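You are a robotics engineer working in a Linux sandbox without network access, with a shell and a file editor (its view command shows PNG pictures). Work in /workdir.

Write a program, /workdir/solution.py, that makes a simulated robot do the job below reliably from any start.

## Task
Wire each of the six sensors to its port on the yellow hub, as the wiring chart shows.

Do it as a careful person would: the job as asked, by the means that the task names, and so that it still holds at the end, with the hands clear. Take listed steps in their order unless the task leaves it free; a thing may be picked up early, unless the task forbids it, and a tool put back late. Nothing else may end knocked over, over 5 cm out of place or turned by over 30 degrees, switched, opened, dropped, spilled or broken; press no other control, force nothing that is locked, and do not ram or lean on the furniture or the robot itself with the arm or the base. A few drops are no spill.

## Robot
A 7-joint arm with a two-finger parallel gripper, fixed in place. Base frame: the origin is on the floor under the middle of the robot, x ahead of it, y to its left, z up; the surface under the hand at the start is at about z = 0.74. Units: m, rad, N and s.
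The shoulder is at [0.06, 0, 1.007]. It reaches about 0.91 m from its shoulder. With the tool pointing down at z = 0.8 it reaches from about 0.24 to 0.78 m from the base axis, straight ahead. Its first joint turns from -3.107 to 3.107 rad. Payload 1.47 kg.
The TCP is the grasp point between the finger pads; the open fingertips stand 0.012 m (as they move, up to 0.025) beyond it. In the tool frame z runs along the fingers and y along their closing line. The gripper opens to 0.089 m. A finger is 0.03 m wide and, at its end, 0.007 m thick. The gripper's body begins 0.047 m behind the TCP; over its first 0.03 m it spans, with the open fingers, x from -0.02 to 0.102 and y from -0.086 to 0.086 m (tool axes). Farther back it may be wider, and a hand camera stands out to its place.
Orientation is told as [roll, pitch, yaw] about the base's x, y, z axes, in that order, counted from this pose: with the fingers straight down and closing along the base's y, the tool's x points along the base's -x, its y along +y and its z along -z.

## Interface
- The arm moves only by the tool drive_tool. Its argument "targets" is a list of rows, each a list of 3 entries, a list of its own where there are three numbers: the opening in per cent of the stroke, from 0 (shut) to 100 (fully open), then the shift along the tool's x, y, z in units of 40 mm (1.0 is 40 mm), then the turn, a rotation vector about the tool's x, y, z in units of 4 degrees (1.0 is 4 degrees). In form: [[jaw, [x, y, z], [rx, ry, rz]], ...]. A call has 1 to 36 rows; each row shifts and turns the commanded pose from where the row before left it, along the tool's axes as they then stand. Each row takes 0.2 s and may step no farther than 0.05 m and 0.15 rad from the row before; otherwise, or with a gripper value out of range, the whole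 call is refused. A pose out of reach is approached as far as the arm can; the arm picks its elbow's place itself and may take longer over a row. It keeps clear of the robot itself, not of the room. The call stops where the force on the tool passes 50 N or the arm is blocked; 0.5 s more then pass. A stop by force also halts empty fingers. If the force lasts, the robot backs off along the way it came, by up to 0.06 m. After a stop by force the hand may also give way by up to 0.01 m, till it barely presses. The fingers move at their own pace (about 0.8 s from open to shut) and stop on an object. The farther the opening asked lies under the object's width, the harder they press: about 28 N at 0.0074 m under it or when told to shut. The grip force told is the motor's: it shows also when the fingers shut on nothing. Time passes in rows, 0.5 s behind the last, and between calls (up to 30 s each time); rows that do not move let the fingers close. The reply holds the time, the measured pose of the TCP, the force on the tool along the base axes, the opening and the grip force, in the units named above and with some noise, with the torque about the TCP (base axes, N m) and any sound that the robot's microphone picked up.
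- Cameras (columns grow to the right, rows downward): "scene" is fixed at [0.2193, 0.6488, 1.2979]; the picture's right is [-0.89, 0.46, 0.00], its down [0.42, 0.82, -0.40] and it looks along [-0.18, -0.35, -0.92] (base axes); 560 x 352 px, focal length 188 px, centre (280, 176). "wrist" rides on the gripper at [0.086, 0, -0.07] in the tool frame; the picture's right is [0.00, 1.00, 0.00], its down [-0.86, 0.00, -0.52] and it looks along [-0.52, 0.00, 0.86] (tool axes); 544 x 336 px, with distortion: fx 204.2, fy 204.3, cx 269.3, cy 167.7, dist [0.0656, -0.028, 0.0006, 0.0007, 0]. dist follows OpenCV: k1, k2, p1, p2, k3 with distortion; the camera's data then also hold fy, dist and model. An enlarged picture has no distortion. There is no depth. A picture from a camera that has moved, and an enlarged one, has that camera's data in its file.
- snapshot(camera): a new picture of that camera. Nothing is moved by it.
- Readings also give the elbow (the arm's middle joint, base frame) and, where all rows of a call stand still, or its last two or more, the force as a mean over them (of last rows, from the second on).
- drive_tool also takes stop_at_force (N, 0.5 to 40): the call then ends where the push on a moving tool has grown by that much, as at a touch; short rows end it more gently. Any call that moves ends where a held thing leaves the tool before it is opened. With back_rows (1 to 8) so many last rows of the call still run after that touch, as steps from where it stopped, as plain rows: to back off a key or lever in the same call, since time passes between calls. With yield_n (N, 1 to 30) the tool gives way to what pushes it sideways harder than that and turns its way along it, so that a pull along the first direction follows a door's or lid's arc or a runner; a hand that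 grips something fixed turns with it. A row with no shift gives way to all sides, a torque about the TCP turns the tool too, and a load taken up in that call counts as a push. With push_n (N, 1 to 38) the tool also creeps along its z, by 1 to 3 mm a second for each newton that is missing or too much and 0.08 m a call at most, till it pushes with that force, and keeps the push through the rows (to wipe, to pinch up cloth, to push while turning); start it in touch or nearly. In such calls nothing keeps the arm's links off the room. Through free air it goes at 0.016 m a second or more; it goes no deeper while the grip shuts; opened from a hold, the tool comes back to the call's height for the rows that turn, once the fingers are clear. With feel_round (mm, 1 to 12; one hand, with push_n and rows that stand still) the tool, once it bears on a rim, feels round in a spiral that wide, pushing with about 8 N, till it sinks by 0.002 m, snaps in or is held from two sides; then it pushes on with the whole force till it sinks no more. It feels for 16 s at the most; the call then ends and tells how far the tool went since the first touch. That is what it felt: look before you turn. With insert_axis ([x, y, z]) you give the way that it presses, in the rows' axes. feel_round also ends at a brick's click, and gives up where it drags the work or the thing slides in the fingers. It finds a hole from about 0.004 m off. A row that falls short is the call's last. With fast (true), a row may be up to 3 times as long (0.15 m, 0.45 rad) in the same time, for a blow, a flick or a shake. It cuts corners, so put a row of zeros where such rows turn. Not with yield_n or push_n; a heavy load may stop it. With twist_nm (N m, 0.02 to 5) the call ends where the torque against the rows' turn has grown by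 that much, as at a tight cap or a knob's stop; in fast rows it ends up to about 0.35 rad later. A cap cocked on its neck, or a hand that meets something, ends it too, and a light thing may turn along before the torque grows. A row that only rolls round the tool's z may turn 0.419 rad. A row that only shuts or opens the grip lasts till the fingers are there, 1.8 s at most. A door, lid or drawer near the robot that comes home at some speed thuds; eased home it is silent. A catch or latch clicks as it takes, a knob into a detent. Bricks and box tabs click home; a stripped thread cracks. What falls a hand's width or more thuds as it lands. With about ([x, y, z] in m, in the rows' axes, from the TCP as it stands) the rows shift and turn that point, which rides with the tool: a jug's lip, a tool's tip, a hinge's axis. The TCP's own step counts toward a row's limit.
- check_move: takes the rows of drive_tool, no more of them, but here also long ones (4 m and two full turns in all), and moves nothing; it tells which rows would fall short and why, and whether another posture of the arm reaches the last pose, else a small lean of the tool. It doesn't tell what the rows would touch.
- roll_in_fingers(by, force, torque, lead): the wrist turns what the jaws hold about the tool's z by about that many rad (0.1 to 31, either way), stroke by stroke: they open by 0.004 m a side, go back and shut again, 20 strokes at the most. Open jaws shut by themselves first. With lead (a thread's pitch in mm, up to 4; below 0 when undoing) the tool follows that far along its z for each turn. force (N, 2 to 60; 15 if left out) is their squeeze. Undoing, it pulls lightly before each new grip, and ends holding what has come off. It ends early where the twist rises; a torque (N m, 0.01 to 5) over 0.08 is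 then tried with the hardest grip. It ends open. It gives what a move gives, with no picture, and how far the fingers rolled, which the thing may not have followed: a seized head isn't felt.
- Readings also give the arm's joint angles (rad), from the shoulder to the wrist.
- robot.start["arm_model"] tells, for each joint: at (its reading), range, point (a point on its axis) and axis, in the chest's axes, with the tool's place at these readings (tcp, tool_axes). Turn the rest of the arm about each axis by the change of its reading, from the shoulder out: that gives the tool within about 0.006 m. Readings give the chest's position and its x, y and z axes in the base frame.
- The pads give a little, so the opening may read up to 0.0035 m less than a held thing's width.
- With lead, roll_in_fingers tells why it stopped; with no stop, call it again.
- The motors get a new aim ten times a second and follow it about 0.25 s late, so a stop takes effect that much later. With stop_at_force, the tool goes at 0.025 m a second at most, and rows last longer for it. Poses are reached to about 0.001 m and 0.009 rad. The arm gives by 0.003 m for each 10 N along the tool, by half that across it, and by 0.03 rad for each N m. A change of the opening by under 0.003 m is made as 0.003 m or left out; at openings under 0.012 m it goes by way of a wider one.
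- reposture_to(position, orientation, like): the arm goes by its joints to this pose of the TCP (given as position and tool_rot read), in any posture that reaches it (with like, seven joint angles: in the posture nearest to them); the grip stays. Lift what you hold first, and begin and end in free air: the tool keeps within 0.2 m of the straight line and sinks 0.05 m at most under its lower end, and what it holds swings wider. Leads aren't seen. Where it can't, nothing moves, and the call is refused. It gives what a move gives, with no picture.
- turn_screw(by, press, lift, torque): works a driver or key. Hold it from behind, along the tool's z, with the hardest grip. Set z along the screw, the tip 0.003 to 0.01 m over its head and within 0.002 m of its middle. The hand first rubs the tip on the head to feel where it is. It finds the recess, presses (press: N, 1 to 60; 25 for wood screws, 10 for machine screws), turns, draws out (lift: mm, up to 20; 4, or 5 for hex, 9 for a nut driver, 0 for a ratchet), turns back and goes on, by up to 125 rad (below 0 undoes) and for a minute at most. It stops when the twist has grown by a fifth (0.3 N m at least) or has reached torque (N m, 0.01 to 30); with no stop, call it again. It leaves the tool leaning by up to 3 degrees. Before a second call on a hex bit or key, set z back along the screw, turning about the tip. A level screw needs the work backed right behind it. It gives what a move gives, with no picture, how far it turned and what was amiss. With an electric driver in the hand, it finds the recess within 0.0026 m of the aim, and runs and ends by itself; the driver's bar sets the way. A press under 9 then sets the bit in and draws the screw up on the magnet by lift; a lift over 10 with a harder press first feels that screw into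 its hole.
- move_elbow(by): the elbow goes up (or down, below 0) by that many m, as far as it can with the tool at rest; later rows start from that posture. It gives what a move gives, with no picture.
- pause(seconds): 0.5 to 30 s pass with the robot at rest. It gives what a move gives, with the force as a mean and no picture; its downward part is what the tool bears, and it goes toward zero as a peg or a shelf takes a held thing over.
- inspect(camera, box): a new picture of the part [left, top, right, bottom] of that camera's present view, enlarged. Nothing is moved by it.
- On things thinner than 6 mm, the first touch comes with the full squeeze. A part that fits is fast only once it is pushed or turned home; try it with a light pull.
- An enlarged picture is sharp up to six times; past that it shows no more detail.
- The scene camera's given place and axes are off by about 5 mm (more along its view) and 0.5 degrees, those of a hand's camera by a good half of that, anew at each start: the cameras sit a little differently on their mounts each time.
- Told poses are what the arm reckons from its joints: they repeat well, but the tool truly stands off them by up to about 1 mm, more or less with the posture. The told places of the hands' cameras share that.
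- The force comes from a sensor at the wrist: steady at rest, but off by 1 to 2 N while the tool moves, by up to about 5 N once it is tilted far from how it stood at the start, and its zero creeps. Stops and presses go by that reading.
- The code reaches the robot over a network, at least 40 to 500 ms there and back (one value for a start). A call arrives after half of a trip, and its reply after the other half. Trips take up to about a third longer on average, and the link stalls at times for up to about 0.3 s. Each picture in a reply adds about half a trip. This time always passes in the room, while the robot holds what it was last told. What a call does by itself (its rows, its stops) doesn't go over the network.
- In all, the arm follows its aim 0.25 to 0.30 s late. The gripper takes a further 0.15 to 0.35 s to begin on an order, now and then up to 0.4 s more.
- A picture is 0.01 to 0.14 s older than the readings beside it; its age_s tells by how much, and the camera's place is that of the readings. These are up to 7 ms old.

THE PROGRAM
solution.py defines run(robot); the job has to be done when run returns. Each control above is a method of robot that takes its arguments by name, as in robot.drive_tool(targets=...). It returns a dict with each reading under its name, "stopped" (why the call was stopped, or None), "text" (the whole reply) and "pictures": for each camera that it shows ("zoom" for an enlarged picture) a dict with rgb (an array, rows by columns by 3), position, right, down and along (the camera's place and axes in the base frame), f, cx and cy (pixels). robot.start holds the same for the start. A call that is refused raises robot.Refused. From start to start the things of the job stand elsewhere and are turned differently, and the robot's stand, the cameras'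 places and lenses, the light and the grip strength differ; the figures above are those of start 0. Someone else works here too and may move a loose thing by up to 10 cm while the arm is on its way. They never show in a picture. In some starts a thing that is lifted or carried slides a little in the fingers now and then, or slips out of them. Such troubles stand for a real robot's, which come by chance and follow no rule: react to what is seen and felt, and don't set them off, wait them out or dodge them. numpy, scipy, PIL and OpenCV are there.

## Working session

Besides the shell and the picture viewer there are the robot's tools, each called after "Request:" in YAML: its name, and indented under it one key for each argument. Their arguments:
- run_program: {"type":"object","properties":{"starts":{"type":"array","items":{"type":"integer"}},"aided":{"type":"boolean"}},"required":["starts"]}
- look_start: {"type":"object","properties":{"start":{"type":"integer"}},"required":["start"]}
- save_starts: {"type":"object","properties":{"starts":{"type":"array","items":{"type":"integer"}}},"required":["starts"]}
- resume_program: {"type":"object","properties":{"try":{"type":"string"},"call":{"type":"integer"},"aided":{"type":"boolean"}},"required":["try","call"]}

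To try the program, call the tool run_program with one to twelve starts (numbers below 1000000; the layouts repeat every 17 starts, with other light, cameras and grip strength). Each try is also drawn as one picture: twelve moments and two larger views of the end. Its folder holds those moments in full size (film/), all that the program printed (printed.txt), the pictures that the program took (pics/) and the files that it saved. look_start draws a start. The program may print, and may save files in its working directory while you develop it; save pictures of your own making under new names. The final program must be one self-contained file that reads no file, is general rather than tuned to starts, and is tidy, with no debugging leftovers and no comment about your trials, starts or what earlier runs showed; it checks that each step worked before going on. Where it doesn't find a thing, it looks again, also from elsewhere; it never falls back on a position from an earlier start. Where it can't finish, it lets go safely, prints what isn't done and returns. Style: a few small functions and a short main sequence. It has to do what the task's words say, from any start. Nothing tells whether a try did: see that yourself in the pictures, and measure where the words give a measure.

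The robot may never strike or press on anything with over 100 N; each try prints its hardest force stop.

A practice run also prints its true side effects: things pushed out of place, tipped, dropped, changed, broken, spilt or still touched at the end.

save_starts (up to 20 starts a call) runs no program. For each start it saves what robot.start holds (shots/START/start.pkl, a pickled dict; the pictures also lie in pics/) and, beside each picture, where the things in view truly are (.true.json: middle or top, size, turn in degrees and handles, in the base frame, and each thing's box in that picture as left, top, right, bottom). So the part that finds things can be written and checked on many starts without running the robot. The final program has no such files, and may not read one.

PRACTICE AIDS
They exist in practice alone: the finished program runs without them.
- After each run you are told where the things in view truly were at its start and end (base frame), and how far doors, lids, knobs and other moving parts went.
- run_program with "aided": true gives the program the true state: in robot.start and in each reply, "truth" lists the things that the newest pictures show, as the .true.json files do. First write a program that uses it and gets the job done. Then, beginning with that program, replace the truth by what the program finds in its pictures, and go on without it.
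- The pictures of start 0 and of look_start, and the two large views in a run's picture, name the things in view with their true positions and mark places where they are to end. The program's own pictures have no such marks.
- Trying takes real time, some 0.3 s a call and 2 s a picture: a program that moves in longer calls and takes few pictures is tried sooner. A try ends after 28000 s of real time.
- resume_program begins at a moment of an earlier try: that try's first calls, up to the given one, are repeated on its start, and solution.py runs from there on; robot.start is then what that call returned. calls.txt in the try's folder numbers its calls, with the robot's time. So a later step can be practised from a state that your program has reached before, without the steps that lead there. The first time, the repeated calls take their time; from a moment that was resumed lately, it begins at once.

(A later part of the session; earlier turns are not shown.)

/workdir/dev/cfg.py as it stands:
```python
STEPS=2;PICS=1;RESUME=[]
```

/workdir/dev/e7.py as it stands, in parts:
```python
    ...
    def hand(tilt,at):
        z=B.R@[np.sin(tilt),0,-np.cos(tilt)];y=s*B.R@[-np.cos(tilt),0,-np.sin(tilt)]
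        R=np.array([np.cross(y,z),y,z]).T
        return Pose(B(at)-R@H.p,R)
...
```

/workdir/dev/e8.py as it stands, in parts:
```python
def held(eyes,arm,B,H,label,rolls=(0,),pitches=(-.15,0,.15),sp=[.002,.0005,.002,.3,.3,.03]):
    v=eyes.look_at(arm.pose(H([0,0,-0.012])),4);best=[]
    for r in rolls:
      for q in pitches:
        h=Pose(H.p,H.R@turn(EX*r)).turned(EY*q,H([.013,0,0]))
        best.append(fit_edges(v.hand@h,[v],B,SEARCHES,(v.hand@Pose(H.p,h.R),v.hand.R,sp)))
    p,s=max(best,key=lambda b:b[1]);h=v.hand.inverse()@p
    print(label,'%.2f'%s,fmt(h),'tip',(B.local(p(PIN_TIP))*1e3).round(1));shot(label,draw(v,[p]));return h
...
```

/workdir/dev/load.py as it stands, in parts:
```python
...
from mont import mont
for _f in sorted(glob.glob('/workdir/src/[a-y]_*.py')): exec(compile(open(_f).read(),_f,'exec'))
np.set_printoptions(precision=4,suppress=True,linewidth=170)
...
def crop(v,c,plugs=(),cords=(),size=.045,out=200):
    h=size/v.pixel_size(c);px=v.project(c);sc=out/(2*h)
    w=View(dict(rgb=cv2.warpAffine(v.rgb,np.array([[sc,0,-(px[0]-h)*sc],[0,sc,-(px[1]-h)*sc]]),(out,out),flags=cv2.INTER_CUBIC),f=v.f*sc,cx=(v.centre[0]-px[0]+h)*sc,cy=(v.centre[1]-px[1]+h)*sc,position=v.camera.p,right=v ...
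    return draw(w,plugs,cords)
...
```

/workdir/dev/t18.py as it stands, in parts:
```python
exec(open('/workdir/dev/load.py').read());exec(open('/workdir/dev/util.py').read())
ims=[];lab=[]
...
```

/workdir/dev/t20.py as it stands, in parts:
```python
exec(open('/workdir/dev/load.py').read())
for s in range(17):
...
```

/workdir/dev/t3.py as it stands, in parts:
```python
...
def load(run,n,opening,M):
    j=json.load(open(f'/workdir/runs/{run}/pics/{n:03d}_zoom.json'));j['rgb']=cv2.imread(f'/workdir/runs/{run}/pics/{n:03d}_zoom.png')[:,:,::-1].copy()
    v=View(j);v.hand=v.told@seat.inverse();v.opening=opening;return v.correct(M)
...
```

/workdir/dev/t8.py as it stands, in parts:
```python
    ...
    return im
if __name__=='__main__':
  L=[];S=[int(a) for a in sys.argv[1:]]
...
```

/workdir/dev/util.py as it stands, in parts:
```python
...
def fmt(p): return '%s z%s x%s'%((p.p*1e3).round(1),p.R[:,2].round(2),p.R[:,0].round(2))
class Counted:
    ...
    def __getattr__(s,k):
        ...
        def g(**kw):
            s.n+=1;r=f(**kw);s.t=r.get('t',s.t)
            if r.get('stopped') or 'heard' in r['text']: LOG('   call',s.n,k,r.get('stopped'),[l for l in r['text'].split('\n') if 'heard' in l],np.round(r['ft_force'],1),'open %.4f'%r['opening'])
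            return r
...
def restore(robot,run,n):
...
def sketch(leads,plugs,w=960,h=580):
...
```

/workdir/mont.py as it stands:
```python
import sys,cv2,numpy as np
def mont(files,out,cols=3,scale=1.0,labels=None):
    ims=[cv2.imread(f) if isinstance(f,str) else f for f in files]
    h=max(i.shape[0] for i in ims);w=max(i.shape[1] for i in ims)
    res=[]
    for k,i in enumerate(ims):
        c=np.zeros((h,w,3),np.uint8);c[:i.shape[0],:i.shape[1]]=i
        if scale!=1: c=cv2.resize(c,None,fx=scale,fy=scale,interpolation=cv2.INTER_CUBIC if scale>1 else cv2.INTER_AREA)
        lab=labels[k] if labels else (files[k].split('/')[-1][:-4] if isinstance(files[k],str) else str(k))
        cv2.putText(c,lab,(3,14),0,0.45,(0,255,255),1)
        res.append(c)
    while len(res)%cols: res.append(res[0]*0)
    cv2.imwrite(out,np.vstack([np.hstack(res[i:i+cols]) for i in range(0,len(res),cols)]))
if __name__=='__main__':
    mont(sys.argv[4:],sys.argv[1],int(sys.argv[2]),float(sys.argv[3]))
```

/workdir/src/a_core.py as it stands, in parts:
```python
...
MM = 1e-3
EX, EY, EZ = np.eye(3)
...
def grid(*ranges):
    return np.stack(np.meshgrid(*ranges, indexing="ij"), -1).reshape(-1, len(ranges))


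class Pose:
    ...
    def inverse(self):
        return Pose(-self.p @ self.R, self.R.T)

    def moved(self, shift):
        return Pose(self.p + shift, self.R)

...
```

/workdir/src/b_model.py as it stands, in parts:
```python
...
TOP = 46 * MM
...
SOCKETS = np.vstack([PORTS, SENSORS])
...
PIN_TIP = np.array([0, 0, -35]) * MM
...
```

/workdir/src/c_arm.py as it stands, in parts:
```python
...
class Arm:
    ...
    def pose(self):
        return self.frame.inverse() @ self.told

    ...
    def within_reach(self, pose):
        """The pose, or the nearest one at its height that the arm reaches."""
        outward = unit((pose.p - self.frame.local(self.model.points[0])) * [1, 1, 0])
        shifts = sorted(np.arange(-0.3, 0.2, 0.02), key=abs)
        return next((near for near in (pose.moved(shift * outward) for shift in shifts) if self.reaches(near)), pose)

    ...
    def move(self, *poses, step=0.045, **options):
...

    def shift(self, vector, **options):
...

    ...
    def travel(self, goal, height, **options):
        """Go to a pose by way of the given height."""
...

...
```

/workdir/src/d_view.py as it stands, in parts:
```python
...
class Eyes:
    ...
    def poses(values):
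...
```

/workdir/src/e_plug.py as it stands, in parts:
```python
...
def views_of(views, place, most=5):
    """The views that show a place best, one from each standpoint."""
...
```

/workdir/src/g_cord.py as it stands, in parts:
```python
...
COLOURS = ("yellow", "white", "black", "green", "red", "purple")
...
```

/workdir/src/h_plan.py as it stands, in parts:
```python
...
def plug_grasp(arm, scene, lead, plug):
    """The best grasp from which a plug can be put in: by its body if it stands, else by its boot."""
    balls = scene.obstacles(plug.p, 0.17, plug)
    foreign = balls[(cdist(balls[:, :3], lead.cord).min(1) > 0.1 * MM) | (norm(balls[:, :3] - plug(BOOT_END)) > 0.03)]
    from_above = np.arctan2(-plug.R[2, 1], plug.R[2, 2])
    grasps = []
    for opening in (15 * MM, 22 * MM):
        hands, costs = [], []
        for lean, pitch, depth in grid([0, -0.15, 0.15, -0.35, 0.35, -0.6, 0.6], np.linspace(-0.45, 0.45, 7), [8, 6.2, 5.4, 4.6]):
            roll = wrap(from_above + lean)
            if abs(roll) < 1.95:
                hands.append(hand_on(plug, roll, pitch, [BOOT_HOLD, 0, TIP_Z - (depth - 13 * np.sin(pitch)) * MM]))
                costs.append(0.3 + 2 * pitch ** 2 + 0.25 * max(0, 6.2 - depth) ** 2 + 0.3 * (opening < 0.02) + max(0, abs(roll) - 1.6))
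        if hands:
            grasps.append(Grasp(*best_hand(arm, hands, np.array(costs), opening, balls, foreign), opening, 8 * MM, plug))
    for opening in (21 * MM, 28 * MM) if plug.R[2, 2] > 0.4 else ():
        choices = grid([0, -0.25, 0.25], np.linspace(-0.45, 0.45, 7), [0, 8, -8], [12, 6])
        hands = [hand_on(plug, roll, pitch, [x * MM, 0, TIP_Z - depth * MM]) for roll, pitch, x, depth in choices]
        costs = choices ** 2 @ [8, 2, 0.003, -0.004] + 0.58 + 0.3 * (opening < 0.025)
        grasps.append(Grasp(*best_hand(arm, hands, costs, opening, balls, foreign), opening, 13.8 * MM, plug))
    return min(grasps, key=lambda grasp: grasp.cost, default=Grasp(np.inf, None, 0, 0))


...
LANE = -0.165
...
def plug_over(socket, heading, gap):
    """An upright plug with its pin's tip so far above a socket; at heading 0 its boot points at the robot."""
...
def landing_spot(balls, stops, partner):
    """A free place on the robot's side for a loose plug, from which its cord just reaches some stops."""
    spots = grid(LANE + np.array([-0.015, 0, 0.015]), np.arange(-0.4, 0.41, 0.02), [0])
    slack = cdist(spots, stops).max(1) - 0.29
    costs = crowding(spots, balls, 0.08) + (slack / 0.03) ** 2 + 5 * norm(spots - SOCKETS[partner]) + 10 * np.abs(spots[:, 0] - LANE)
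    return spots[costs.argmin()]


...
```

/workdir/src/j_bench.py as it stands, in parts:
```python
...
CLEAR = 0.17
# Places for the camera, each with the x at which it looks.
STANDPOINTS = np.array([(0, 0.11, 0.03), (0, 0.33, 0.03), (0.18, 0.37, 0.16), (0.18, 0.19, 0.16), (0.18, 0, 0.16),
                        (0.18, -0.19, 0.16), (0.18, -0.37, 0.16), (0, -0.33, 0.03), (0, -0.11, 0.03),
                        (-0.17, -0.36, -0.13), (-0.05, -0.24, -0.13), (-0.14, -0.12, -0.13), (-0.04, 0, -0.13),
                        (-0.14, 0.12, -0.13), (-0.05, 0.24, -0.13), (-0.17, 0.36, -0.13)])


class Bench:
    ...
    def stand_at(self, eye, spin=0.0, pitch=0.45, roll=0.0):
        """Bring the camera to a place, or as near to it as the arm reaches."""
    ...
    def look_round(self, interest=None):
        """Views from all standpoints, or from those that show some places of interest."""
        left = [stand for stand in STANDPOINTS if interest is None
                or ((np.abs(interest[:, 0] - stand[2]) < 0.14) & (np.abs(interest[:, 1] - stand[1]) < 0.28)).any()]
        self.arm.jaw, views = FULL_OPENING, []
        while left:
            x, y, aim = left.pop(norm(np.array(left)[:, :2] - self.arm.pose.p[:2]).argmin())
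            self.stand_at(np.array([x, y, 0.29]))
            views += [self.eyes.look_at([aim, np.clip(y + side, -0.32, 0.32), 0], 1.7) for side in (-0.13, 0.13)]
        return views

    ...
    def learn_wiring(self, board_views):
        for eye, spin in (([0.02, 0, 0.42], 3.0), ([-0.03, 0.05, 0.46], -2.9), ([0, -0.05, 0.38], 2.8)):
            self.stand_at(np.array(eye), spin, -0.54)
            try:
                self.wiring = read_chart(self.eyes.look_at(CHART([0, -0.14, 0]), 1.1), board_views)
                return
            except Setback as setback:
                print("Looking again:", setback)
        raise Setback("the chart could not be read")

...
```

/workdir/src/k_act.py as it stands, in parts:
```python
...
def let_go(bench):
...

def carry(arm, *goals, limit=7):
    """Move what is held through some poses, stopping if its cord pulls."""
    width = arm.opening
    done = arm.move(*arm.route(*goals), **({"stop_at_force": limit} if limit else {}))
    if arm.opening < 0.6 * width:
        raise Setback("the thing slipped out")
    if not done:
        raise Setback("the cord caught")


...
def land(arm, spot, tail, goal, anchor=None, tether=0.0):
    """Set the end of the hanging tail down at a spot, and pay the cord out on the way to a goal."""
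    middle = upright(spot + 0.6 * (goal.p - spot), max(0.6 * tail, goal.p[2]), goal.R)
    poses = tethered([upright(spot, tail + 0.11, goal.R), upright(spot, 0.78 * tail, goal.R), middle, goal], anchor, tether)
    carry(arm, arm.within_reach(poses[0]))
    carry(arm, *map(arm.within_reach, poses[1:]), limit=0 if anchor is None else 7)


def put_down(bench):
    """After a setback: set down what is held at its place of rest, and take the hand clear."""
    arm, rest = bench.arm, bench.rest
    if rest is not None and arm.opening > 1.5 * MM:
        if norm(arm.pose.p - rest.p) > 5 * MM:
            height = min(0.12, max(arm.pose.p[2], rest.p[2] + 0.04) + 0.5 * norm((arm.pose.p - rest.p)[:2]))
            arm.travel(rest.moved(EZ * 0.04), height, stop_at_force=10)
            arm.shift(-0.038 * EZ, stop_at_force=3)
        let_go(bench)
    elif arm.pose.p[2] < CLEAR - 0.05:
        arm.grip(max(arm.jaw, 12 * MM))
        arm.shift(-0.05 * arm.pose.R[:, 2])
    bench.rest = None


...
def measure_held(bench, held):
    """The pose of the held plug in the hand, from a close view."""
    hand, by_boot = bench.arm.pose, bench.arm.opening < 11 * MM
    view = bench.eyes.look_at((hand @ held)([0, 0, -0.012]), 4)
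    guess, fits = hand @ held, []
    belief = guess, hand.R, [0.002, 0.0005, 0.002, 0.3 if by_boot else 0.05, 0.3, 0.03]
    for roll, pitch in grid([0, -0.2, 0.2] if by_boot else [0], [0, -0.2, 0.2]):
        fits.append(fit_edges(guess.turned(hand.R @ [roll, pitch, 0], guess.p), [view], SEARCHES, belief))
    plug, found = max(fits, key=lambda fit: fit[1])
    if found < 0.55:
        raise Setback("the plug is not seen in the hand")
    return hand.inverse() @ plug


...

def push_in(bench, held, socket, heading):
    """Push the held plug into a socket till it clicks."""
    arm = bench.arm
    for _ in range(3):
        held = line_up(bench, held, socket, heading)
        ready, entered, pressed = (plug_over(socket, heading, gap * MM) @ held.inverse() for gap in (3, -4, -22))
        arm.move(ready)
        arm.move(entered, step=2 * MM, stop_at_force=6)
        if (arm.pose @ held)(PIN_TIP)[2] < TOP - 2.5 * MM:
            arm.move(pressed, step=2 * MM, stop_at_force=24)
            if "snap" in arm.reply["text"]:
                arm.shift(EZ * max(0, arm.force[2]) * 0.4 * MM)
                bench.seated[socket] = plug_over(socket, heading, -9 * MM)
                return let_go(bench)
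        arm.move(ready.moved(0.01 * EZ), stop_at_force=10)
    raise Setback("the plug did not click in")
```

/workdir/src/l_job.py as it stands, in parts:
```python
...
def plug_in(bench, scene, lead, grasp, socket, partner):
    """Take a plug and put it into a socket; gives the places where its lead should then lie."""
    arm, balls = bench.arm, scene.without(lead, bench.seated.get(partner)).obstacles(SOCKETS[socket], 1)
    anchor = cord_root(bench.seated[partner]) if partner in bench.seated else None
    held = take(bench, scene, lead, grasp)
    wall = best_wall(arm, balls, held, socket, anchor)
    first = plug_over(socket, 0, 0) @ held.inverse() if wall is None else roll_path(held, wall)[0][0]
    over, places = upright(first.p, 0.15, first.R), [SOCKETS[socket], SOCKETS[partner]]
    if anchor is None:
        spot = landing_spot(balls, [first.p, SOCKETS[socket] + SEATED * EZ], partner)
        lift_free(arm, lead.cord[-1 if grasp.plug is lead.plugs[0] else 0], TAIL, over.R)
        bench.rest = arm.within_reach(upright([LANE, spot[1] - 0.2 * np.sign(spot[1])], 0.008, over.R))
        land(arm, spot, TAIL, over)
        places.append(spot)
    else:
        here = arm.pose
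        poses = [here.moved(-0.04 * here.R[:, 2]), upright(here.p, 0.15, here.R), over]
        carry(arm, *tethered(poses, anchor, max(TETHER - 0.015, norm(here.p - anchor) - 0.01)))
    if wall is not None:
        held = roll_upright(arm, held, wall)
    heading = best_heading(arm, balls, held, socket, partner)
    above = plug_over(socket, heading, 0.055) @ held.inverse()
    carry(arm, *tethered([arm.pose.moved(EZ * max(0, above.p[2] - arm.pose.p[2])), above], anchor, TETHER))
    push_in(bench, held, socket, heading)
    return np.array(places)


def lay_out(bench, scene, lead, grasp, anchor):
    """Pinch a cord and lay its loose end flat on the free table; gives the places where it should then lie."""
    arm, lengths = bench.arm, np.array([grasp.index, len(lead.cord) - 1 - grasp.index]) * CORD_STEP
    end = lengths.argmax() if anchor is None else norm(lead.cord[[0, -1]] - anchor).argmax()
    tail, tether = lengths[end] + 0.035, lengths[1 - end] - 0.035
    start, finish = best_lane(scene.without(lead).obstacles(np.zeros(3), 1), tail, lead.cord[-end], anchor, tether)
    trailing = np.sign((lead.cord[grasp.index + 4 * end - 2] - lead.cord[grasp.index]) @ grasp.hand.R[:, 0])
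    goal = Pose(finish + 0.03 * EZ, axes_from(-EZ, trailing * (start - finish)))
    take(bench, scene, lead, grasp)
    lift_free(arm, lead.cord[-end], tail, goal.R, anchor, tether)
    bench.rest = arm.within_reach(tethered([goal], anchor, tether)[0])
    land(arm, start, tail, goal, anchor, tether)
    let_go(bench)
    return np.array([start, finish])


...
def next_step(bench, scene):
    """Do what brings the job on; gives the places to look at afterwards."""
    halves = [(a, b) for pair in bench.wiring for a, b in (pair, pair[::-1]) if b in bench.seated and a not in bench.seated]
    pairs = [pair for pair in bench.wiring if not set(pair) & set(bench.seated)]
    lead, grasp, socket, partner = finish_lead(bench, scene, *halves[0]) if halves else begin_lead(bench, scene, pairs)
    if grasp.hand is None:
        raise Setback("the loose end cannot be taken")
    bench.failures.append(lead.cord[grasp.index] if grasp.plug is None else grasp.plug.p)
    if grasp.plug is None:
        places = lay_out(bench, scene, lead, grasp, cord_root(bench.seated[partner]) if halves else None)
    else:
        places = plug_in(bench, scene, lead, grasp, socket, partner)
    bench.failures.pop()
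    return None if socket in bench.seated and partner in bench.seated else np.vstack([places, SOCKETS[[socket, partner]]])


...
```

```bash
cd /workdir && cat > dev/show.py <<'E'
# usage: show.py run call x y [n] [size]  -> sketch + crops round a place
exec(open('/workdir/dev/load.py').read());_crop=crop;exec(open('/workdir/dev/util.py').read())
def panel(run,n,c,k=3,size=.13,out=380):
    b,sc=restore(None,run,n);c=np.array(c,float)
    ims=[cv2.resize(sketch(sc.leads,sc.plugs),(out*960//580,out),interpolation=cv2.INTER_AREA)]
    for v in views_of(sc.views,c,k): ims.append(crop(v,c,sc.plugs,[l.cord for l in sc.leads],size,out))
    ims+=[np.zeros((out,out,3),np.uint8)]*(k+1-len(ims))
    cv2.putText(ims[0],'%s %d'%(run,n),(3,14),0,.5,(0,255,255))
    return np.hstack(ims)
if __name__=='__main__':
    rows=[]
    for a in sys.argv[1:]:
        a=a.split(',');rows.append(panel(a[0],int(a[1]),[float(a[2]),float(a[3]),.02],3,float(a[4]) if len(a)>4 else .13))
    cv2.imwrite('v/m.png',np.vstack(rows))
E
python3 dev/show.py 018_start3,140,-.16,-.08 018_start9,117,-.14,.1
```

```text
(no output)
```

View /workdir/v/m.png

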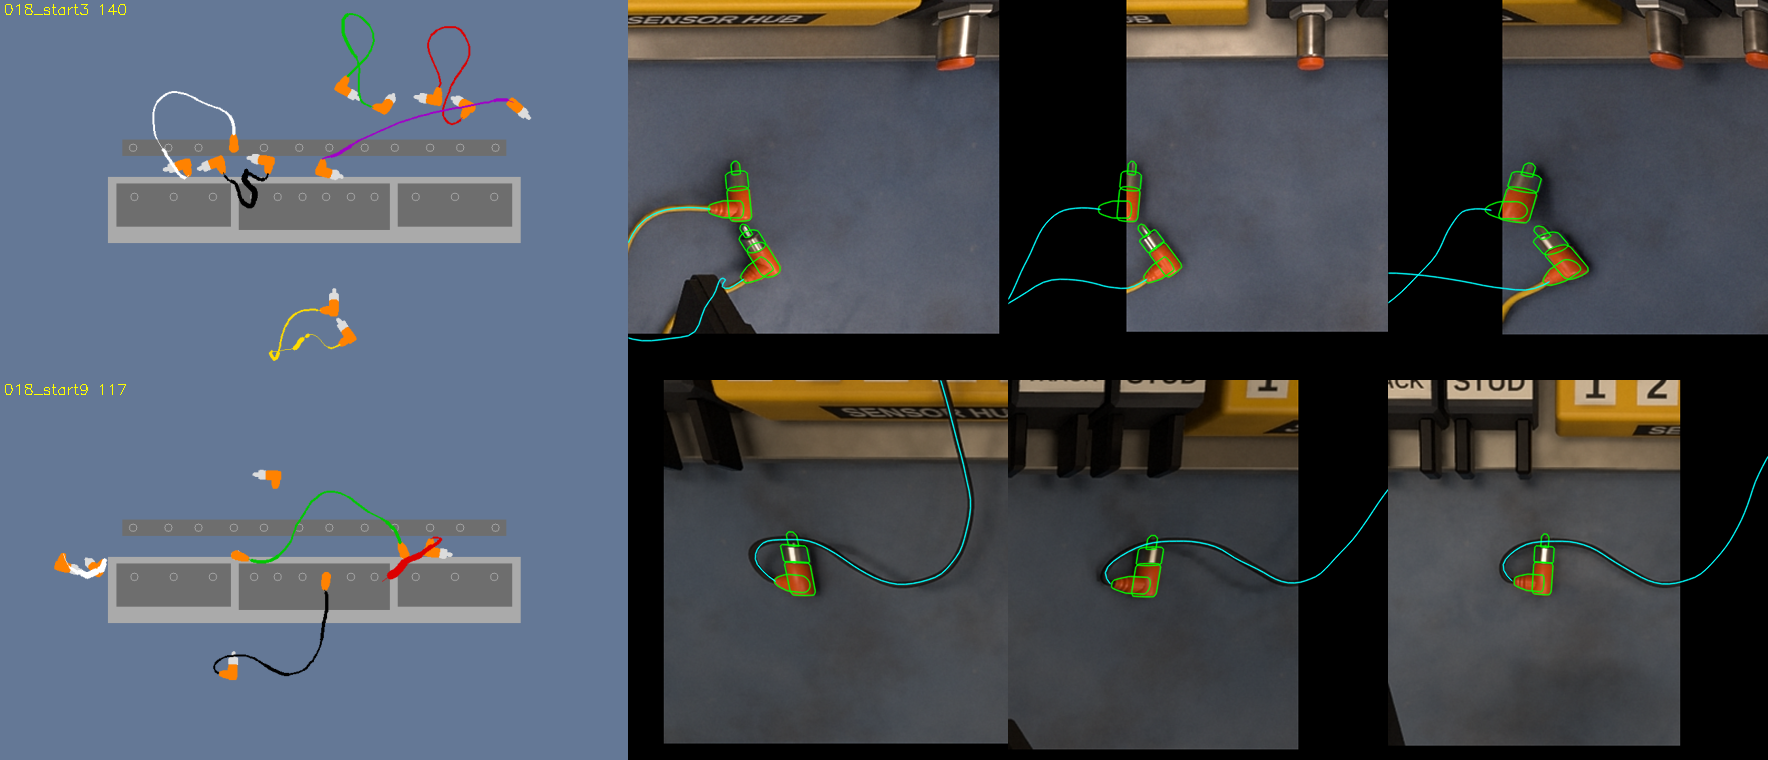

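```bash
cd /workdir && cat > dev/t21.py <<'E'
exec(open('/workdir/dev/load.py').read());exec(open('/workdir/dev/util.py').read())
b,sc=restore(None,sys.argv[1],int(sys.argv[2]))
for l in sc.leads:
    for p in l.plugs:
        if p in b.seated.values(): continue
        g=plug_grasp(b.arm,sc,l,p);print(COLOURS[l.colour],fmt(p),'cost %.2f'%g.cost,g.opening,g.hand and fmt(g.hand))
E
python3 dev/t21.py 018_start9 117
```

```text
black [-149.2  125.2    6.9] z[-1.    0.06 -0.03] x[ 0.07  0.98 -0.2 ] cost inf 0.015 None
green [ 33.1 119.4  37.6] z[-0.01 -0.02  1.  ] x[-0.31 -0.95 -0.02] cost inf 0.015 None
green [  34.2 -138.1   37.3] z[ 0.01 -0.    1.  ] x[ 0.93  0.37 -0.01] cost 0.68 0.022 [  56.7 -122.4   54. ] z[-0.02 -0.37 -0.93] x[-0.93 -0.32  0.15]
white [  8.9 332.2  65.8] z[-0.55 -0.5   0.67] x[ 0.8  -0.55  0.25] cost 0.90 0.028 [  3.3 324.5  75.1] z[ 0.43  0.57 -0.7 ] x[-0.87  0.47 -0.14]
white [ 16.3 388.    8. ] z[ 0.22  0.97 -0.11] x[ 0.97 -0.23 -0.1 ] cost inf 0.015 None
red [  38.2 -175.9   12.1] z[0.13 0.99 0.08] x[ 0.99 -0.12 -0.08] cost inf 0.015 None
```

```bash
cd /workdir && python3 - <<'E'
def sub(p,*pairs):
    p='/workdir/src/'+p;s=open(p).read()
    for a,b in zip(pairs[::2],pairs[1::2]):
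        assert a in s,(p,a);s=s.replace(a,b)
    open(p,'w').write(s)
import inspect
open('/workdir/dev/sub.py','w').write('''def sub(p,*pairs):
    p='/workdir/'+(p if '/' in p else 'src/'+p);s=open(p).read()
    for a,b in zip(pairs[::2],pairs[1::2]):
        assert a in s,(p,a);s=s.replace(a,b)
    open(p,'w').write(s)
''')
sub('h_plan.py',"[8, 6.2, 5.4, 4.6]","[8, 6.2, 5, 4, 3.2, 2.5]","0.25 * max(0, 6.2 - depth) ** 2","0.07 * max(0, 6.2 - depth) ** 2",
 "spots = grid(LANE + np.array([-0.015, 0, 0.015])","spots = grid(LANE + np.array([-0.03, -0.015, 0])",".max(1) - 0.29",".max(1) - 0.35","10 * np.abs(spots[:, 0] - LANE)","10 * np.abs(spots[:, 0] - LANE + 0.015)")
sub('j_bench.py','''# Places for the camera, each with the x at which it looks.
STANDPOINTS = np.array([(0, 0.11, 0.03), (0, 0.33, 0.03), (0.18, 0.37, 0.16), (0.18, 0.19, 0.16), (0.18, 0, 0.16),
                        (0.18, -0.19, 0.16), (0.18, -0.37, 0.16), (0, -0.33, 0.03), (0, -0.11, 0.03),
                        (-0.17, -0.36, -0.13), (-0.05, -0.24, -0.13), (-0.14, -0.12, -0.13), (-0.04, 0, -0.13),
                        (-0.14, 0.12, -0.13), (-0.05, 0.24, -0.13), (-0.17, 0.36, -0.13)])
''','''# Places for the camera, each with the x at which it looks and the pitch of the hand.
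STANDPOINTS = np.array([(0, y, 0.03, 0.45) for y in (-0.33, -0.11, 0.11, 0.33)]
                       + [(0.18, y, 0.16, 0.45) for y in (-0.37, -0.19, 0, 0.19, 0.37)]
                       + [(-0.06, y, -0.135, 0.1) for y in (-0.24, 0, 0.24)]
                       + [(-0.15, y, -0.145, 0.25) for y in (-0.36, -0.12, 0.12, 0.36)])
''',"x, y, aim = left.pop","x, y, aim, pitch = left.pop","self.stand_at(np.array([x, y, 0.29]))","self.stand_at(np.array([x, y, 0.29]), pitch=pitch)","spin, -0.54)","spin, -0.8)")
sub('k_act.py',"def carry(arm, *goals, limit=7):","def carry(arm, *goals):",'''**({"stop_at_force": limit} if limit else {}))''',"stop_at_force=7)",
'''    carry(arm, arm.within_reach(poses[0]))
    carry(arm, *map(arm.within_reach, poses[1:]), limit=0 if anchor is None else 7)
''','''    carry(arm, *map(arm.within_reach, poses))
''',"if found < 0.55:","if found < 0.45:",
'''        ready, entered, pressed = (plug_over(socket, heading, gap * MM) @ held.inverse() for gap in (3, -4, -22))
        arm.move(ready)
        arm.move(entered, step=2 * MM, stop_at_force=6)
        if (arm.pose @ held)(PIN_TIP)[2] < TOP - 2.5 * MM:
            arm.move(pressed, step=2 * MM, stop_at_force=24)
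            if "snap" in arm.reply["text"]:
                arm.shift(EZ * max(0, arm.force[2]) * 0.4 * MM)
                bench.seated[socket] = plug_over(socket, heading, -9 * MM)
                return let_go(bench)
        arm.move(ready.moved(0.01 * EZ), stop_at_force=10)
''','''        ready = plug_over(socket, heading, 3 * MM) @ held.inverse()
        if press(arm, ready):
            bench.seated[socket] = plug_over(socket, heading, -9 * MM)
            return let_go(bench)
        carry(arm, ready.moved(0.01 * EZ))
''','''def push_in(''','''def press(arm, ready):
    """Press straight down from a pose, harder and harder, and ease off again; True if it clicked."""
    arm.move(ready)
    idle, clicked, eased = arm.force[2], False, 0.0
    while not clicked and arm.force[2] - idle < 24 and eased < 0.03 and ready.p[2] - arm.pose.p[2] < 0.015:
        arm.move(ready.moved(EZ * (arm.pose.p[2] - ready.p[2] - 5 * MM)), step=2.5 * MM)
        clicked, eased = "snap" in arm.reply["text"], eased + 5 * MM
    arm.shift(EZ * max(0, arm.force[2] - idle) * 0.5 * MM)
    return clicked


def push_in(''',"arm.travel(rest.moved(EZ * 0.04), height","arm.travel(rest.moved(EZ * 0.045), height","arm.shift(-0.038 * EZ","arm.shift(-0.043 * EZ")
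sub('k_act.py',"eased < 0.03","sent < 0.04","clicked, eased = \"snap\" in arm.reply[\"text\"], eased + 5 * MM","clicked, sent = \"snap\" in arm.reply[\"text\"], sent + 5 * MM","idle, clicked, eased","idle, clicked, sent")
sub('l_job.py',"0.008, over.R","0.028, over.R","finish + 0.03 * EZ","finish + 0.047 * EZ",
"    return None if socket in bench.seated and partner in bench.seated else np.vstack([places, SOCKETS[[socket, partner]]])","    return np.vstack([places, SOCKETS[[socket, partner]]]) if (socket in bench.seated) != (partner in bench.seated) else None")
sub('dev/util.py',"k,r.get('stopped'),","k,(r.get('stopped') or '')[:48],")
E
python3 dev/t21.py 018_start9 117 | head -1; echo "STEPS=4;PICS=1;RESUME=[]" > dev/cfg.py; dev/build.sh dev/util.py dev/main.py
```

```text
black [-149.2  125.2    6.9] z[-1.    0.06 -0.03] x[ 0.07  0.98 -0.2 ] cost 3.04 0.022 [-147.7  146.8   27.5] z[ 0.01  0.1  -1.  ] x[-0.07 -0.99 -0.1 ]
1871 solution.py
Traceback (most recent call last):
  File "<stdin>", line 61, in <module>
  File "<stdin>", line 2, in sub
FileNotFoundError: [Errno 2] No such file or directory: '/workdir/src/dev/util.py'
```

Request:
run_program:
  starts: [0,1,3,6,9,11]

```text
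start 0: the program ran to its end; ended at 70 s after 48 calls; force stops 0; side effects: none; picture: runs/020_start0/film.png
truly, at the start (base frame, m): yellow sensor lead middle [0.243, 0.673, 0.77]; orange sensor plug middle [0.276, 0.726, 0.747], turned -86.0 degrees; orange sensor plug middle [0.171, 0.666, 0.746], turned 141.0 degrees; white sensor lead middle [0.253, 0.706, 0.791]; orange sensor plug middle [0.31, 0.605, 0.748], turned -123.0 degrees; orange sensor plug middle [0.238, 0.763, 0.746], turned 168.0 degrees; black sensor lead middle [0.538, 0.422, 0.761]; orange sensor plug middle [0.483, 0.426, 0.75], turned -132.0 degrees; orange sensor plug middle [0.547, 0.37, 0.749], turned 44.0 degrees; green sensor lead middle [0.684, 0.464, 0.751]; orange sensor plug middle [0.583, 0.482, 0.754], turned -119.0 degrees; orange sensor plug middle [0.618, 0.463, 0.747], turned 12.0 degrees; red sensor lead middle [0.65, 0.33, 0.759]; orange sensor plug middle [0.569, 0.395, 0.765], turned -45.0 degrees; purple sensor lead middle [0.685, 0.365, 0.756]; orange sensor plug middle [0.579, 0.351, 0.761], turned -119.0 degrees
truly, at the end (base frame, m): yellow sensor lead middle [0.243, 0.673, 0.77]; orange sensor plug middle [0.276, 0.726, 0.747], turned -86.0 degrees; orange sensor plug middle [0.171, 0.666, 0.746], turned 141.0 degrees; white sensor lead middle [0.253, 0.706, 0.791]; orange sensor plug middle [0.31, 0.605, 0.748], turned -123.0 degrees; orange sensor plug middle [0.238, 0.763, 0.746], turned 168.0 degrees; black sensor lead middle [0.538, 0.422, 0.761]; orange sensor plug middle [0.483, 0.426, 0.75], turned -132.0 degrees; orange sensor plug middle [0.547, 0.37, 0.749], turned 44.0 degrees; green sensor lead middle [0.684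, 0.464, 0.751]; orange sensor plug middle [0.583, 0.482, 0.754], turned -119.0 degrees; orange sensor plug middle [0.618, 0.463, 0.747], turned 12.0 degrees; red sensor lead middle [0.65, 0.33, 0.759]; orange sensor plug middle [0.569, 0.395, 0.765], turned -45.0 degrees; purple sensor lead middle [0.685, 0.365, 0.756]; orange sensor plug middle [0.579, 0.351, 0.761], turned -119.0 degrees
Looking again: the chart's rows are not all seen
Looking again: the chart's rows are not all seen
Looking again: the chart's rows are not all seen
EXC
seated 0 steps 0 t 70 real 41

start 1: the program ran to its end; ended at 62 s after 44 calls; force stops 0; side effects: none; picture: runs/020_start1/film.png
truly, at the start (base frame, m): yellow sensor lead middle [0.692, -0.153, 0.777]; orange sensor plug middle [0.687, -0.224, 0.75], turned 130.0 degrees; orange sensor plug middle [0.779, -0.175, 0.746], turned 111.0 degrees; white sensor lead middle [0.722, -0.215, 0.777]; orange sensor plug middle [0.717, -0.173, 0.748], turned -25.0 degrees; orange sensor plug middle [0.792, -0.256, 0.746], turned 111.0 degrees; black sensor lead middle [0.667, -0.345, 0.771]; orange sensor plug middle [0.573, -0.392, 0.765], turned -137.0 degrees; orange sensor plug middle [0.742, -0.231, 0.746], turned -145.0 degrees; green sensor lead middle [0.567, -0.383, 0.78]; orange sensor plug middle [0.507, -0.396, 0.749], turned -26.0 degrees; orange sensor plug middle [0.597, -0.329, 0.749], turned 169.0 degrees; red sensor lead middle [0.357, -0.672, 0.754]; orange sensor plug middle [0.359, -0.74, 0.746], turned 46.0 degrees; orange sensor plug middle [0.335, -0.704, 0.749], turned -50.0 degrees; purple sensor lead middle [0.284, -0.68, 0.753]
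truly, at the end (base frame, m): yellow sensor lead middle [0.692, -0.153, 0.777]; orange sensor plug middle [0.687, -0.224, 0.75], turned 130.0 degrees; orange sensor plug middle [0.779, -0.175, 0.746], turned 111.0 degrees; white sensor lead middle [0.722, -0.215, 0.777]; orange sensor plug middle [0.717, -0.173, 0.748], turned -25.0 degrees; orange sensor plug middle [0.792, -0.256, 0.746], turned 111.0 degrees; black sensor lead middle [0.667, -0.345, 0.771]; orange sensor plug middle [0.742, -0.231, 0.746], turned -145.0 degrees; red sensor lead middle [0.357, -0.672, 0.754]; orange sensor plug middle [0.359, -0.74, 0.746], turned 46.0 degrees; orange sensor plug middle [0.335, -0.704, 0.749], turned -50.0 degrees; purple sensor lead middle [0.284, -0.68, 0.753]; orange sensor plug middle [0.276, -0.727, 0.747], turned 88.0 degrees; orange sensor plug middle [0.228, -0.624, 0.747], turned -171.0 degrees
Looking again: the chart's rows are not all seen
Looking again: the chart's rows are not all seen
Looking again: the chart's rows are not all seen
EXC
seated 0 steps 0 t 62 real 43

start 3: the program ran to its end; ended at 483 s after 287 calls; force stops 0; side effects: none; picture: runs/020_start3/film.png
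truly, at the start (base frame, m): yellow sensor lead middle [0.324, 0.601, 0.762]; orange sensor plug middle [0.35, 0.691, 0.747], turned 92.0 degrees; orange sensor plug middle [0.215, 0.637, 0.747], turned 91.0 degrees; white sensor lead middle [0.43, 0.569, 0.759]; orange sensor plug middle [0.376, 0.53, 0.749], turned 61.0 degrees; orange sensor plug middle [0.466, 0.498, 0.765], turned -45.0 degrees; black sensor lead middle [0.436, 0.439, 0.814]; orange sensor plug middle [0.415, 0.495, 0.748], turned 64.0 degrees; orange sensor plug middle [0.47, 0.447, 0.749], turned 43.0 degrees; green sensor lead middle [0.697, 0.461, 0.755]; orange sensor plug middle [0.65, 0.431, 0.747], turned 11.0 degrees; orange sensor plug middle [0.674, 0.38, 0.752], turned 59.0 degrees; red sensor lead middle [0.778, 0.346, 0.744]; orange sensor plug middle [0.729, 0.341, 0.747], turned -148.0 degrees; orange sensor plug middle [0.751, 0.296, 0.746], turned -169.0 degrees; purple sensor lead middle [0.689, 0.321, 0.759]
truly, at the end (base frame, m): orange sensor plug middle [0.641, 0.199, 0.798], turned 110.0 degrees; orange sensor plug middle [0.478, 0.361, 0.798], turned 143.0 degrees; white sensor lead middle [0.43, 0.569, 0.759]; orange sensor plug middle [0.376, 0.53, 0.749], turned 61.0 degrees; orange sensor plug middle [0.466, 0.498, 0.765], turned -45.0 degrees; green sensor lead middle [0.697, 0.461, 0.755]; orange sensor plug middle [0.65, 0.431, 0.747], turned 11.0 degrees; orange sensor plug middle [0.674, 0.38, 0.752], turned 59.0 degrees; red sensor lead middle [0.778, 0.346, 0.744]; orange sensor plug middle [0.729, 0.341, 0.747], turned -148.0 degrees; purple sensor lead middle [0.689, 0.321, 0.759]; orange sensor plug middle [0.544, 0.367, 0.751], turned -135.0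 degrees; label feeder middle [0.078, 0.743, 0.777], turned -45.0 degrees; leaflet middle [0.306, 0.993, 0.873], turned -45.0 degrees
Looking again: the cord is not where it was
seated 2 steps 5 t 482 real 427

start 6: the program ran to its end; ended at 68 s after 49 calls; force stops 0; side effects: none; picture: runs/020_start6/film.png
truly, at the start (base frame, m): yellow sensor lead middle [0.632, -0.183, 0.766]; orange sensor plug middle [0.663, -0.15, 0.748], turned 31.0 degrees; orange sensor plug middle [0.619, -0.079, 0.746], turned -135.0 degrees; white sensor lead middle [0.632, -0.307, 0.766]; orange sensor plug middle [0.717, -0.213, 0.747], turned 32.0 degrees; orange sensor plug middle [0.533, -0.306, 0.748], turned 136.0 degrees; black sensor lead middle [0.502, -0.322, 0.803]; orange sensor plug middle [0.583, -0.251, 0.749], turned -30.0 degrees; orange sensor plug middle [0.449, -0.391, 0.749], turned 132.0 degrees; green sensor lead middle [0.379, -0.49, 0.772]; orange sensor plug middle [0.458, -0.528, 0.747], turned 129.0 degrees; orange sensor plug middle [0.401, -0.579, 0.747], turned -60.0 degrees; red sensor lead middle [0.246, -0.67, 0.766]; orange sensor plug middle [0.221, -0.72, 0.746], turned -113.0 degrees; orange sensor plug middle [0.268, -0.577, 0.75], turned -58.0 degrees; purple sensor lead middle [0.3, -0.557, 0.772]
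truly, at the end (base frame, m): white sensor lead middle [0.632, -0.307, 0.766]; orange sensor plug middle [0.449, -0.391, 0.749], turned 132.0 degrees; green sensor lead middle [0.379, -0.49, 0.772]; orange sensor plug middle [0.458, -0.528, 0.747], turned 129.0 degrees; orange sensor plug middle [0.401, -0.579, 0.747], turned -60.0 degrees; red sensor lead middle [0.246, -0.67, 0.766]; orange sensor plug middle [0.221, -0.72, 0.746], turned -113.0 degrees; orange sensor plug middle [0.268, -0.577, 0.75], turned -58.0 degrees; purple sensor lead middle [0.3, -0.557, 0.772]; orange sensor plug middle [0.193, -0.649, 0.748], turned -105.0 degrees; orange sensor plug middle [0.374, -0.465, 0.748], turned 136.0 degrees
Looking again: the chart's rows are not all seen
Looking again: the chart's rows are not all seen
Looking again: the chart's rows are not all seen
EXC
seated 0 steps 0 t 67 real 46

start 9: the program ran to its end; ended at 489 s after 252 calls; force stops 0; side effects: none; picture: runs/020_start9/film.png
truly, at the start (base frame, m): yellow sensor lead middle [0.643, 0.398, 0.751]; orange sensor plug middle [0.583, 0.377, 0.757], turned 3.0 degrees; orange sensor plug middle [0.569, 0.423, 0.746], turned -15.0 degrees; white sensor lead middle [0.753, 0.131, 0.752]; orange sensor plug middle [0.715, 0.183, 0.747], turned -82.0 degrees; orange sensor plug middle [0.698, 0.122, 0.749], turned -136.0 degrees; black sensor lead middle [0.661, 0.045, 0.759]; orange sensor plug middle [0.632, 0.127, 0.765], turned -90.0 degrees; orange sensor plug middle [0.594, -0.007, 0.749], turned 6.0 degrees; green sensor lead middle [0.63, 0.033, 0.762]; orange sensor plug middle [0.581, 0.163, 0.764], turned 161.0 degrees; orange sensor plug middle [0.59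, -0.086, 0.763], turned -69.0 degrees; red sensor lead middle [0.681, -0.19, 0.774]; orange sensor plug middle [0.593, -0.141, 0.751], turned 179.0 degrees; orange sensor plug middle [0.675, -0.251, 0.748], turned 150.0 degrees; purple sensor lead middle [0.679, -0.234, 0.752]
truly, at the end (base frame, m): yellow sensor lead middle [0.641, 0.397, 0.748]; orange sensor plug middle [0.58, 0.378, 0.75], turned 2.0 degrees; orange sensor plug middle [0.569, 0.423, 0.746], turned -15.0 degrees; white sensor lead middle [0.753, 0.131, 0.752]; orange sensor plug middle [0.715, 0.183, 0.747], turned -82.0 degrees; orange sensor plug middle [0.698, 0.122, 0.749], turned -136.0 degrees; black sensor lead middle [0.443, 0.014, 0.801]; orange sensor plug middle [0.544, 0.028, 0.8], turned 121.0 degrees; orange sensor plug middle [0.414, 0.001, 0.749], turned 64.0 degrees; green sensor lead middle [0.632, 0.032, 0.762]; orange sensor plug middle [0.581, 0.161, 0.764], turned 162.0 degrees; orange sensor plug middle [0.59, -0.086, 0.763], turned -69.0 degrees; red sensor lead middle [0.681, -0.19, 0.774]; orange sensor plug middle [0.593, -0.141, 0.751], turned 179.0 degrees; orange sensor plug middle [0.675, -0.251, 0.748], turned 150.0 degrees; purple sensor lead middle [0.679, -0.234, 0.752]
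Looking again: the plug did not turn
Looking again: the fingers did not close on the thing
seated 1 steps 5 t 487 real 409

start 11: the program ran to its end; ended at 487 s after 276 calls; force stops 0; side effects: none; picture: runs/020_start11/film.png
truly, at the start (base frame, m): yellow sensor lead middle [0.667, 0.388, 0.745]; orange sensor plug middle [0.567, 0.415, 0.748], turned 99.0 degrees; orange sensor plug middle [0.61, 0.368, 0.749], turned -78.0 degrees; white sensor lead middle [0.667, 0.226, 0.75]; orange sensor plug middle [0.59, 0.21, 0.764], turned -61.0 degrees; orange sensor plug middle [0.641, 0.31, 0.747], turned 93.0 degrees; black sensor lead middle [0.568, 0.057, 0.79]; orange sensor plug middle [0.599, 0.168, 0.749], turned -6.0 degrees; orange sensor plug middle [0.593, -0.089, 0.749], turned 161.0 degrees; green sensor lead middle [0.764, -0.088, 0.757]; orange sensor plug middle [0.708, -0.048, 0.747], turned -170.0 degrees; orange sensor plug middle [0.707, -0.13, 0.749], turned -97.0 degrees; red sensor lead middle [0.617, -0.048, 0.77]; orange sensor plug middle [0.595, 0.096, 0.757], turned 47.0 degrees; orange sensor plug middle [0.596, -0.161, 0.759], turned -113.0 degrees; purple sensor lead middle [0.658, -0.314, 0.751]
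truly, at the end (base frame, m): yellow sensor lead middle [0.667, 0.388, 0.745]; orange sensor plug middle [0.567, 0.415, 0.748], turned 99.0 degrees; orange sensor plug middle [0.61, 0.368, 0.749], turned -78.0 degrees; white sensor lead middle [0.667, 0.226, 0.75]; orange sensor plug middle [0.59, 0.21, 0.764], turned -61.0 degrees; orange sensor plug middle [0.641, 0.31, 0.747], turned 93.0 degrees; black sensor lead middle [0.432, -0.06, 0.783]; orange sensor plug middle [0.415, -0.022, 0.748], turned 151.0 degrees; orange sensor plug middle [0.543, -0.018, 0.798], turned 81.0 degrees; green sensor lead middle [0.764, -0.088, 0.757]; orange sensor plug middle [0.708, -0.048, 0.747], turned -170.0 degrees; orange sensor plug middle [0.707, -0.13, 0.749], turned -97.0 degrees; red sensor lead middle [0.617, -0.045, 0.771]; orange sensor plug middle [0.596, 0.097, 0.757], turned 47.0 degrees; orange sensor plug middle [0.597, -0.16, 0.759], turned -109.0 degrees; purple sensor lead middle [0.658, -0.314, 0.751]
Looking again: the chart's rows are not all seen
Looking again: the chart's rows are not all seen
Looking again: the thing slipped out
seated 1 steps 5 t 486 real 434
```

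```bash
cd /workdir && python3 -c "
exec(open('dev/sub.py').read())
sub('dev/util.py',\"k,r.get('stopped'),\",\"(r.get('stopped') or '')[:40],\")"
cat > dev/lg.sh <<'E'
#!/bin/bash
for r in "$@"; do echo "#### $r"; grep -v '^wiring' /workdir/runs/$r/log.txt | sed 's/drive_tool //; s/: the force on the tool changed.*got//; s/tip moved/d/' | cut -c1-170; done
E
chmod +x dev/lg.sh; dev/lg.sh 020_start3 020_start9 020_start11
cat > dev/t22.py <<'E'
exec(open('/workdir/dev/load.py').read());exec(open('/workdir/dev/util.py').read())
import json
ims=[]
for run in ('020_start0','020_start1','020_start6'):
    for f in sorted(glob.glob(f'runs/{run}/pics/*_zoom.png'))[-3:-1]: ims.append(cv2.imread(f))
mont(ims,'v/m.png',3)
E
python3 dev/t22.py
```

```text
#### 020_start3
== call 39 t=53 real 42 seated [] views 22 plugs 12 p2:0.88 g2:0.82 r2:0.81 y2:0.75 w2:0.69 b2:0.53
 take yellow plug w8 roll 1.61 cost 0.3 at [3, 377, 29] z [-0.07 -0.08 -0.99]
 land 47 [-180, -280, 0] -> [-73, 42, 150]
 roll 48 wall [-50, 20] roll 1.56
 push 52 socket 2 heading 0.15
  held 54 found 0.67 d [-4.4 -1.2  0.5] roll 0.03 pitch -0.06 open 8.0
  held 56 found 0.78 d [-1.2  0.4  1. ] roll 0.02 pitch -0.11 open 8.0
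  held 58 found 0.83 d [-0.2  0.   0.4] roll 0.03 pitch -0.10 open 8.0
   call 63 None ['heard: snap'] [-1.5 -3.7 10.7] open 0.0080
== call 90 t=190 real 162 seated [2] views 16 plugs 11 p2:0.71 y2:0.72 w2:0.51 b2:0.62 r2:0.34 g1:0.05
 take yellow plug w8 roll 1.61 cost 0.3 at [-177, -71, 28] z [ 0.    0.06 -1.  ]
 roll 97 wall [20, -141] roll 1.58
 push 101 socket 10 heading -0.45
  held 103 found 0.67 d [-5.5 -1.3  0.1] roll 0.03 pitch -0.18 open 8.0
  held 105 found 0.79 d [-0.1  0.5  0.2] roll 0.01 pitch -0.19 open 8.0
   call 110 None ['heard: snap'] [-3.7 -1.9 11. ] open 0.0080
== call 163 t=296 real 271 seated [2, 10] views 32 plugs 12 p2:0.86 r2:0.83 g2:0.78 y2:0.77 w2:0.71 b2:0.66
 take black cord 36 cost 3.1 at [19, 100, 167] z [ 0.  0. -1.]
 SETBACK 167 the cord is not where it was at [19, 101, 227] F [ 0.1 -0.5 -0.1] open 16.0
== call 224 t=369 real 324 seated [2, 10] views 32 plugs 12 p2:0.87 r2:0.82 g2:0.77 y2:0.74 w2:0.70 b2:0.64
 take black cord 32 cost 3.5 at [0, 92, 161] z [ 0.  0. -1.]
 land 232 [-165, 60, 0] -> [-165, 249, 47]
== call 287 t=482 real 427 seated [2, 10] views 32 plugs 12 p2:0.86 r2:0.83 b2:0.80 g2:0.77 y2:0.75 w2:0.70
#### 020_start9
== call 37 t=61 real 50 seated [] views 22 plugs 12 g2:0.85 y2:0.79 b2:0.75 w2:0.75 p2:0.70 r2:0.68
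 take black plug w14 roll -0.00 cost 0.0 at [75, 77, 52] z [-0.01 -0.   -1.  ]
 land 45 [-180, 260, 0] -> [-1, -18, 150]
 push 47 socket 3 heading -0.15
  held 49 found 0.49 d [-2.   0.5 -0.2] roll -0.02 pitch -0.07 open 13.6
  held 51 found 0.50 d [ 0.3  0.3 -0.5] roll -0.03 pitch -0.05 open 13.6
   call 56 None ['heard: snap'] [-9.5 -1.9 16.2] open 0.0136
== call 85 t=192 real 159 seated [3] views 16 plugs 7 b2:0.82 g2:0.77 y1:0.67 w1:0.48
 take black plug w8 roll 1.63 cost 2.6 at [-139, 149, 30] z [ 0.06  0.39 -0.92]
 roll 92 wall [20, 169] roll 1.59
   call 94 stopped in row 9: the held thing left the tool; the commanded pose is now the measured one [] [ 0.  -0.1 -0.5] open 0.0000
 SETBACK 95 the plug did not turn at [28, 157, 108] F [ 0.1 -0.5 -0.2] open 0.0
== call 150 t=305 real 252 seated [3] views 32 plugs 12 g2:0.84 y2:0.82 w2:0.76 p2:0.74 r2:0.70 b2:0.61
 take black cord 36 cost 4.3 at [-41, 112, 74] z [ 0.  0. -1.]
 land 158 [-145, 60, 0] -> [-145, -111, 47]
== call 192 t=397 real 327 seated [3] views 18 plugs 8 g2:0.76 y2:0.73 b2:0.49 r1:0.60 w1:0.47
 take black plug w8 roll -1.68 cost 1.1 at [-154, -67, 33] z [-0.09  0.53 -0.85]
 SETBACK 198 the fingers did not close on the thing at [-154, -69, 36] F [-0.7 -0.5  5.9] open 3.1
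== call 252 t=487 real 409 seated [3] views 32 plugs 12 g2:0.86 y2:0.83 w2:0.76 p2:0.74 r2:0.72 b2:0.66
#### 020_start11
== call 52 t=84 real 60 seated [] views 22 plugs 12 r2:0.84 p2:0.85 g2:0.77 w2:0.75 y2:0.71 b2:0.63
 take black cord 12 cost 2.7 at [30, 145, 77] z [ 0.  0. -1.]
 land 60 [-165, -60, 0] -> [-165, 201, 47]
== call 115 t=206 real 157 seated [] views 32 plugs 12 p2:0.85 r2:0.78 b2:0.82 w2:0.77 y2:0.73 g2:0.73
 take black plug w8 roll -1.67 cost 1.2 at [-169, -34, 28] z [-0.07  0.05 -1.  ]
 land 123 [-180, 260, 0] -> [42, -3, 150]
 roll 124 wall [20, -20] roll -1.55
 push 128 socket 3 heading -0.15
  held 130 found 0.71 d [-5.8 -0.7  0.9] roll 0.01 pitch 0.13 open 8.0
  held 132 found 0.81 d [-0.5  0.2  0.2] roll -0.00 pitch 0.12 open 8.0
   call 137 None ['heard: snap'] [-5.5  1.2 12.1] open 0.0080
== call 167 t=329 real 297 seated [3] views 16 plugs 8 b2:0.79 r2:0.76 w2:0.56 y2:0.53
 take black plug w8 roll 0.77 cost 1.0 at [-109, 145, 31] z [ 0.05  0.17 -0.99]
   call 174 stopped in row 3: the held thing left the tool; the commanded pose is now the measured one [] [-0.1 -0.1  0. ] open 0.0000
 SETBACK 174 the thing slipped out at [-109, 142, 111] F [-0.1 -0.1  0. ] open 0.0
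== call 233 t=407 real 363 seated [3] views 32 plugs 12 p2:0.84 r2:0.82 b2:0.83 w2:0.76 y2:0.74 g2:0.75
 take black cord 38 cost 3.7 at [-115, 81, 27] z [ 0.  0. -1.]
 land 241 [-145, 60, 0] -> [-145, -89, 47]
== call 276 t=486 real 434 seated [3] views 18 plugs 9 b2:0.85 r2:0.74 w2:0.58 y2:0.51 p1:0.52
```

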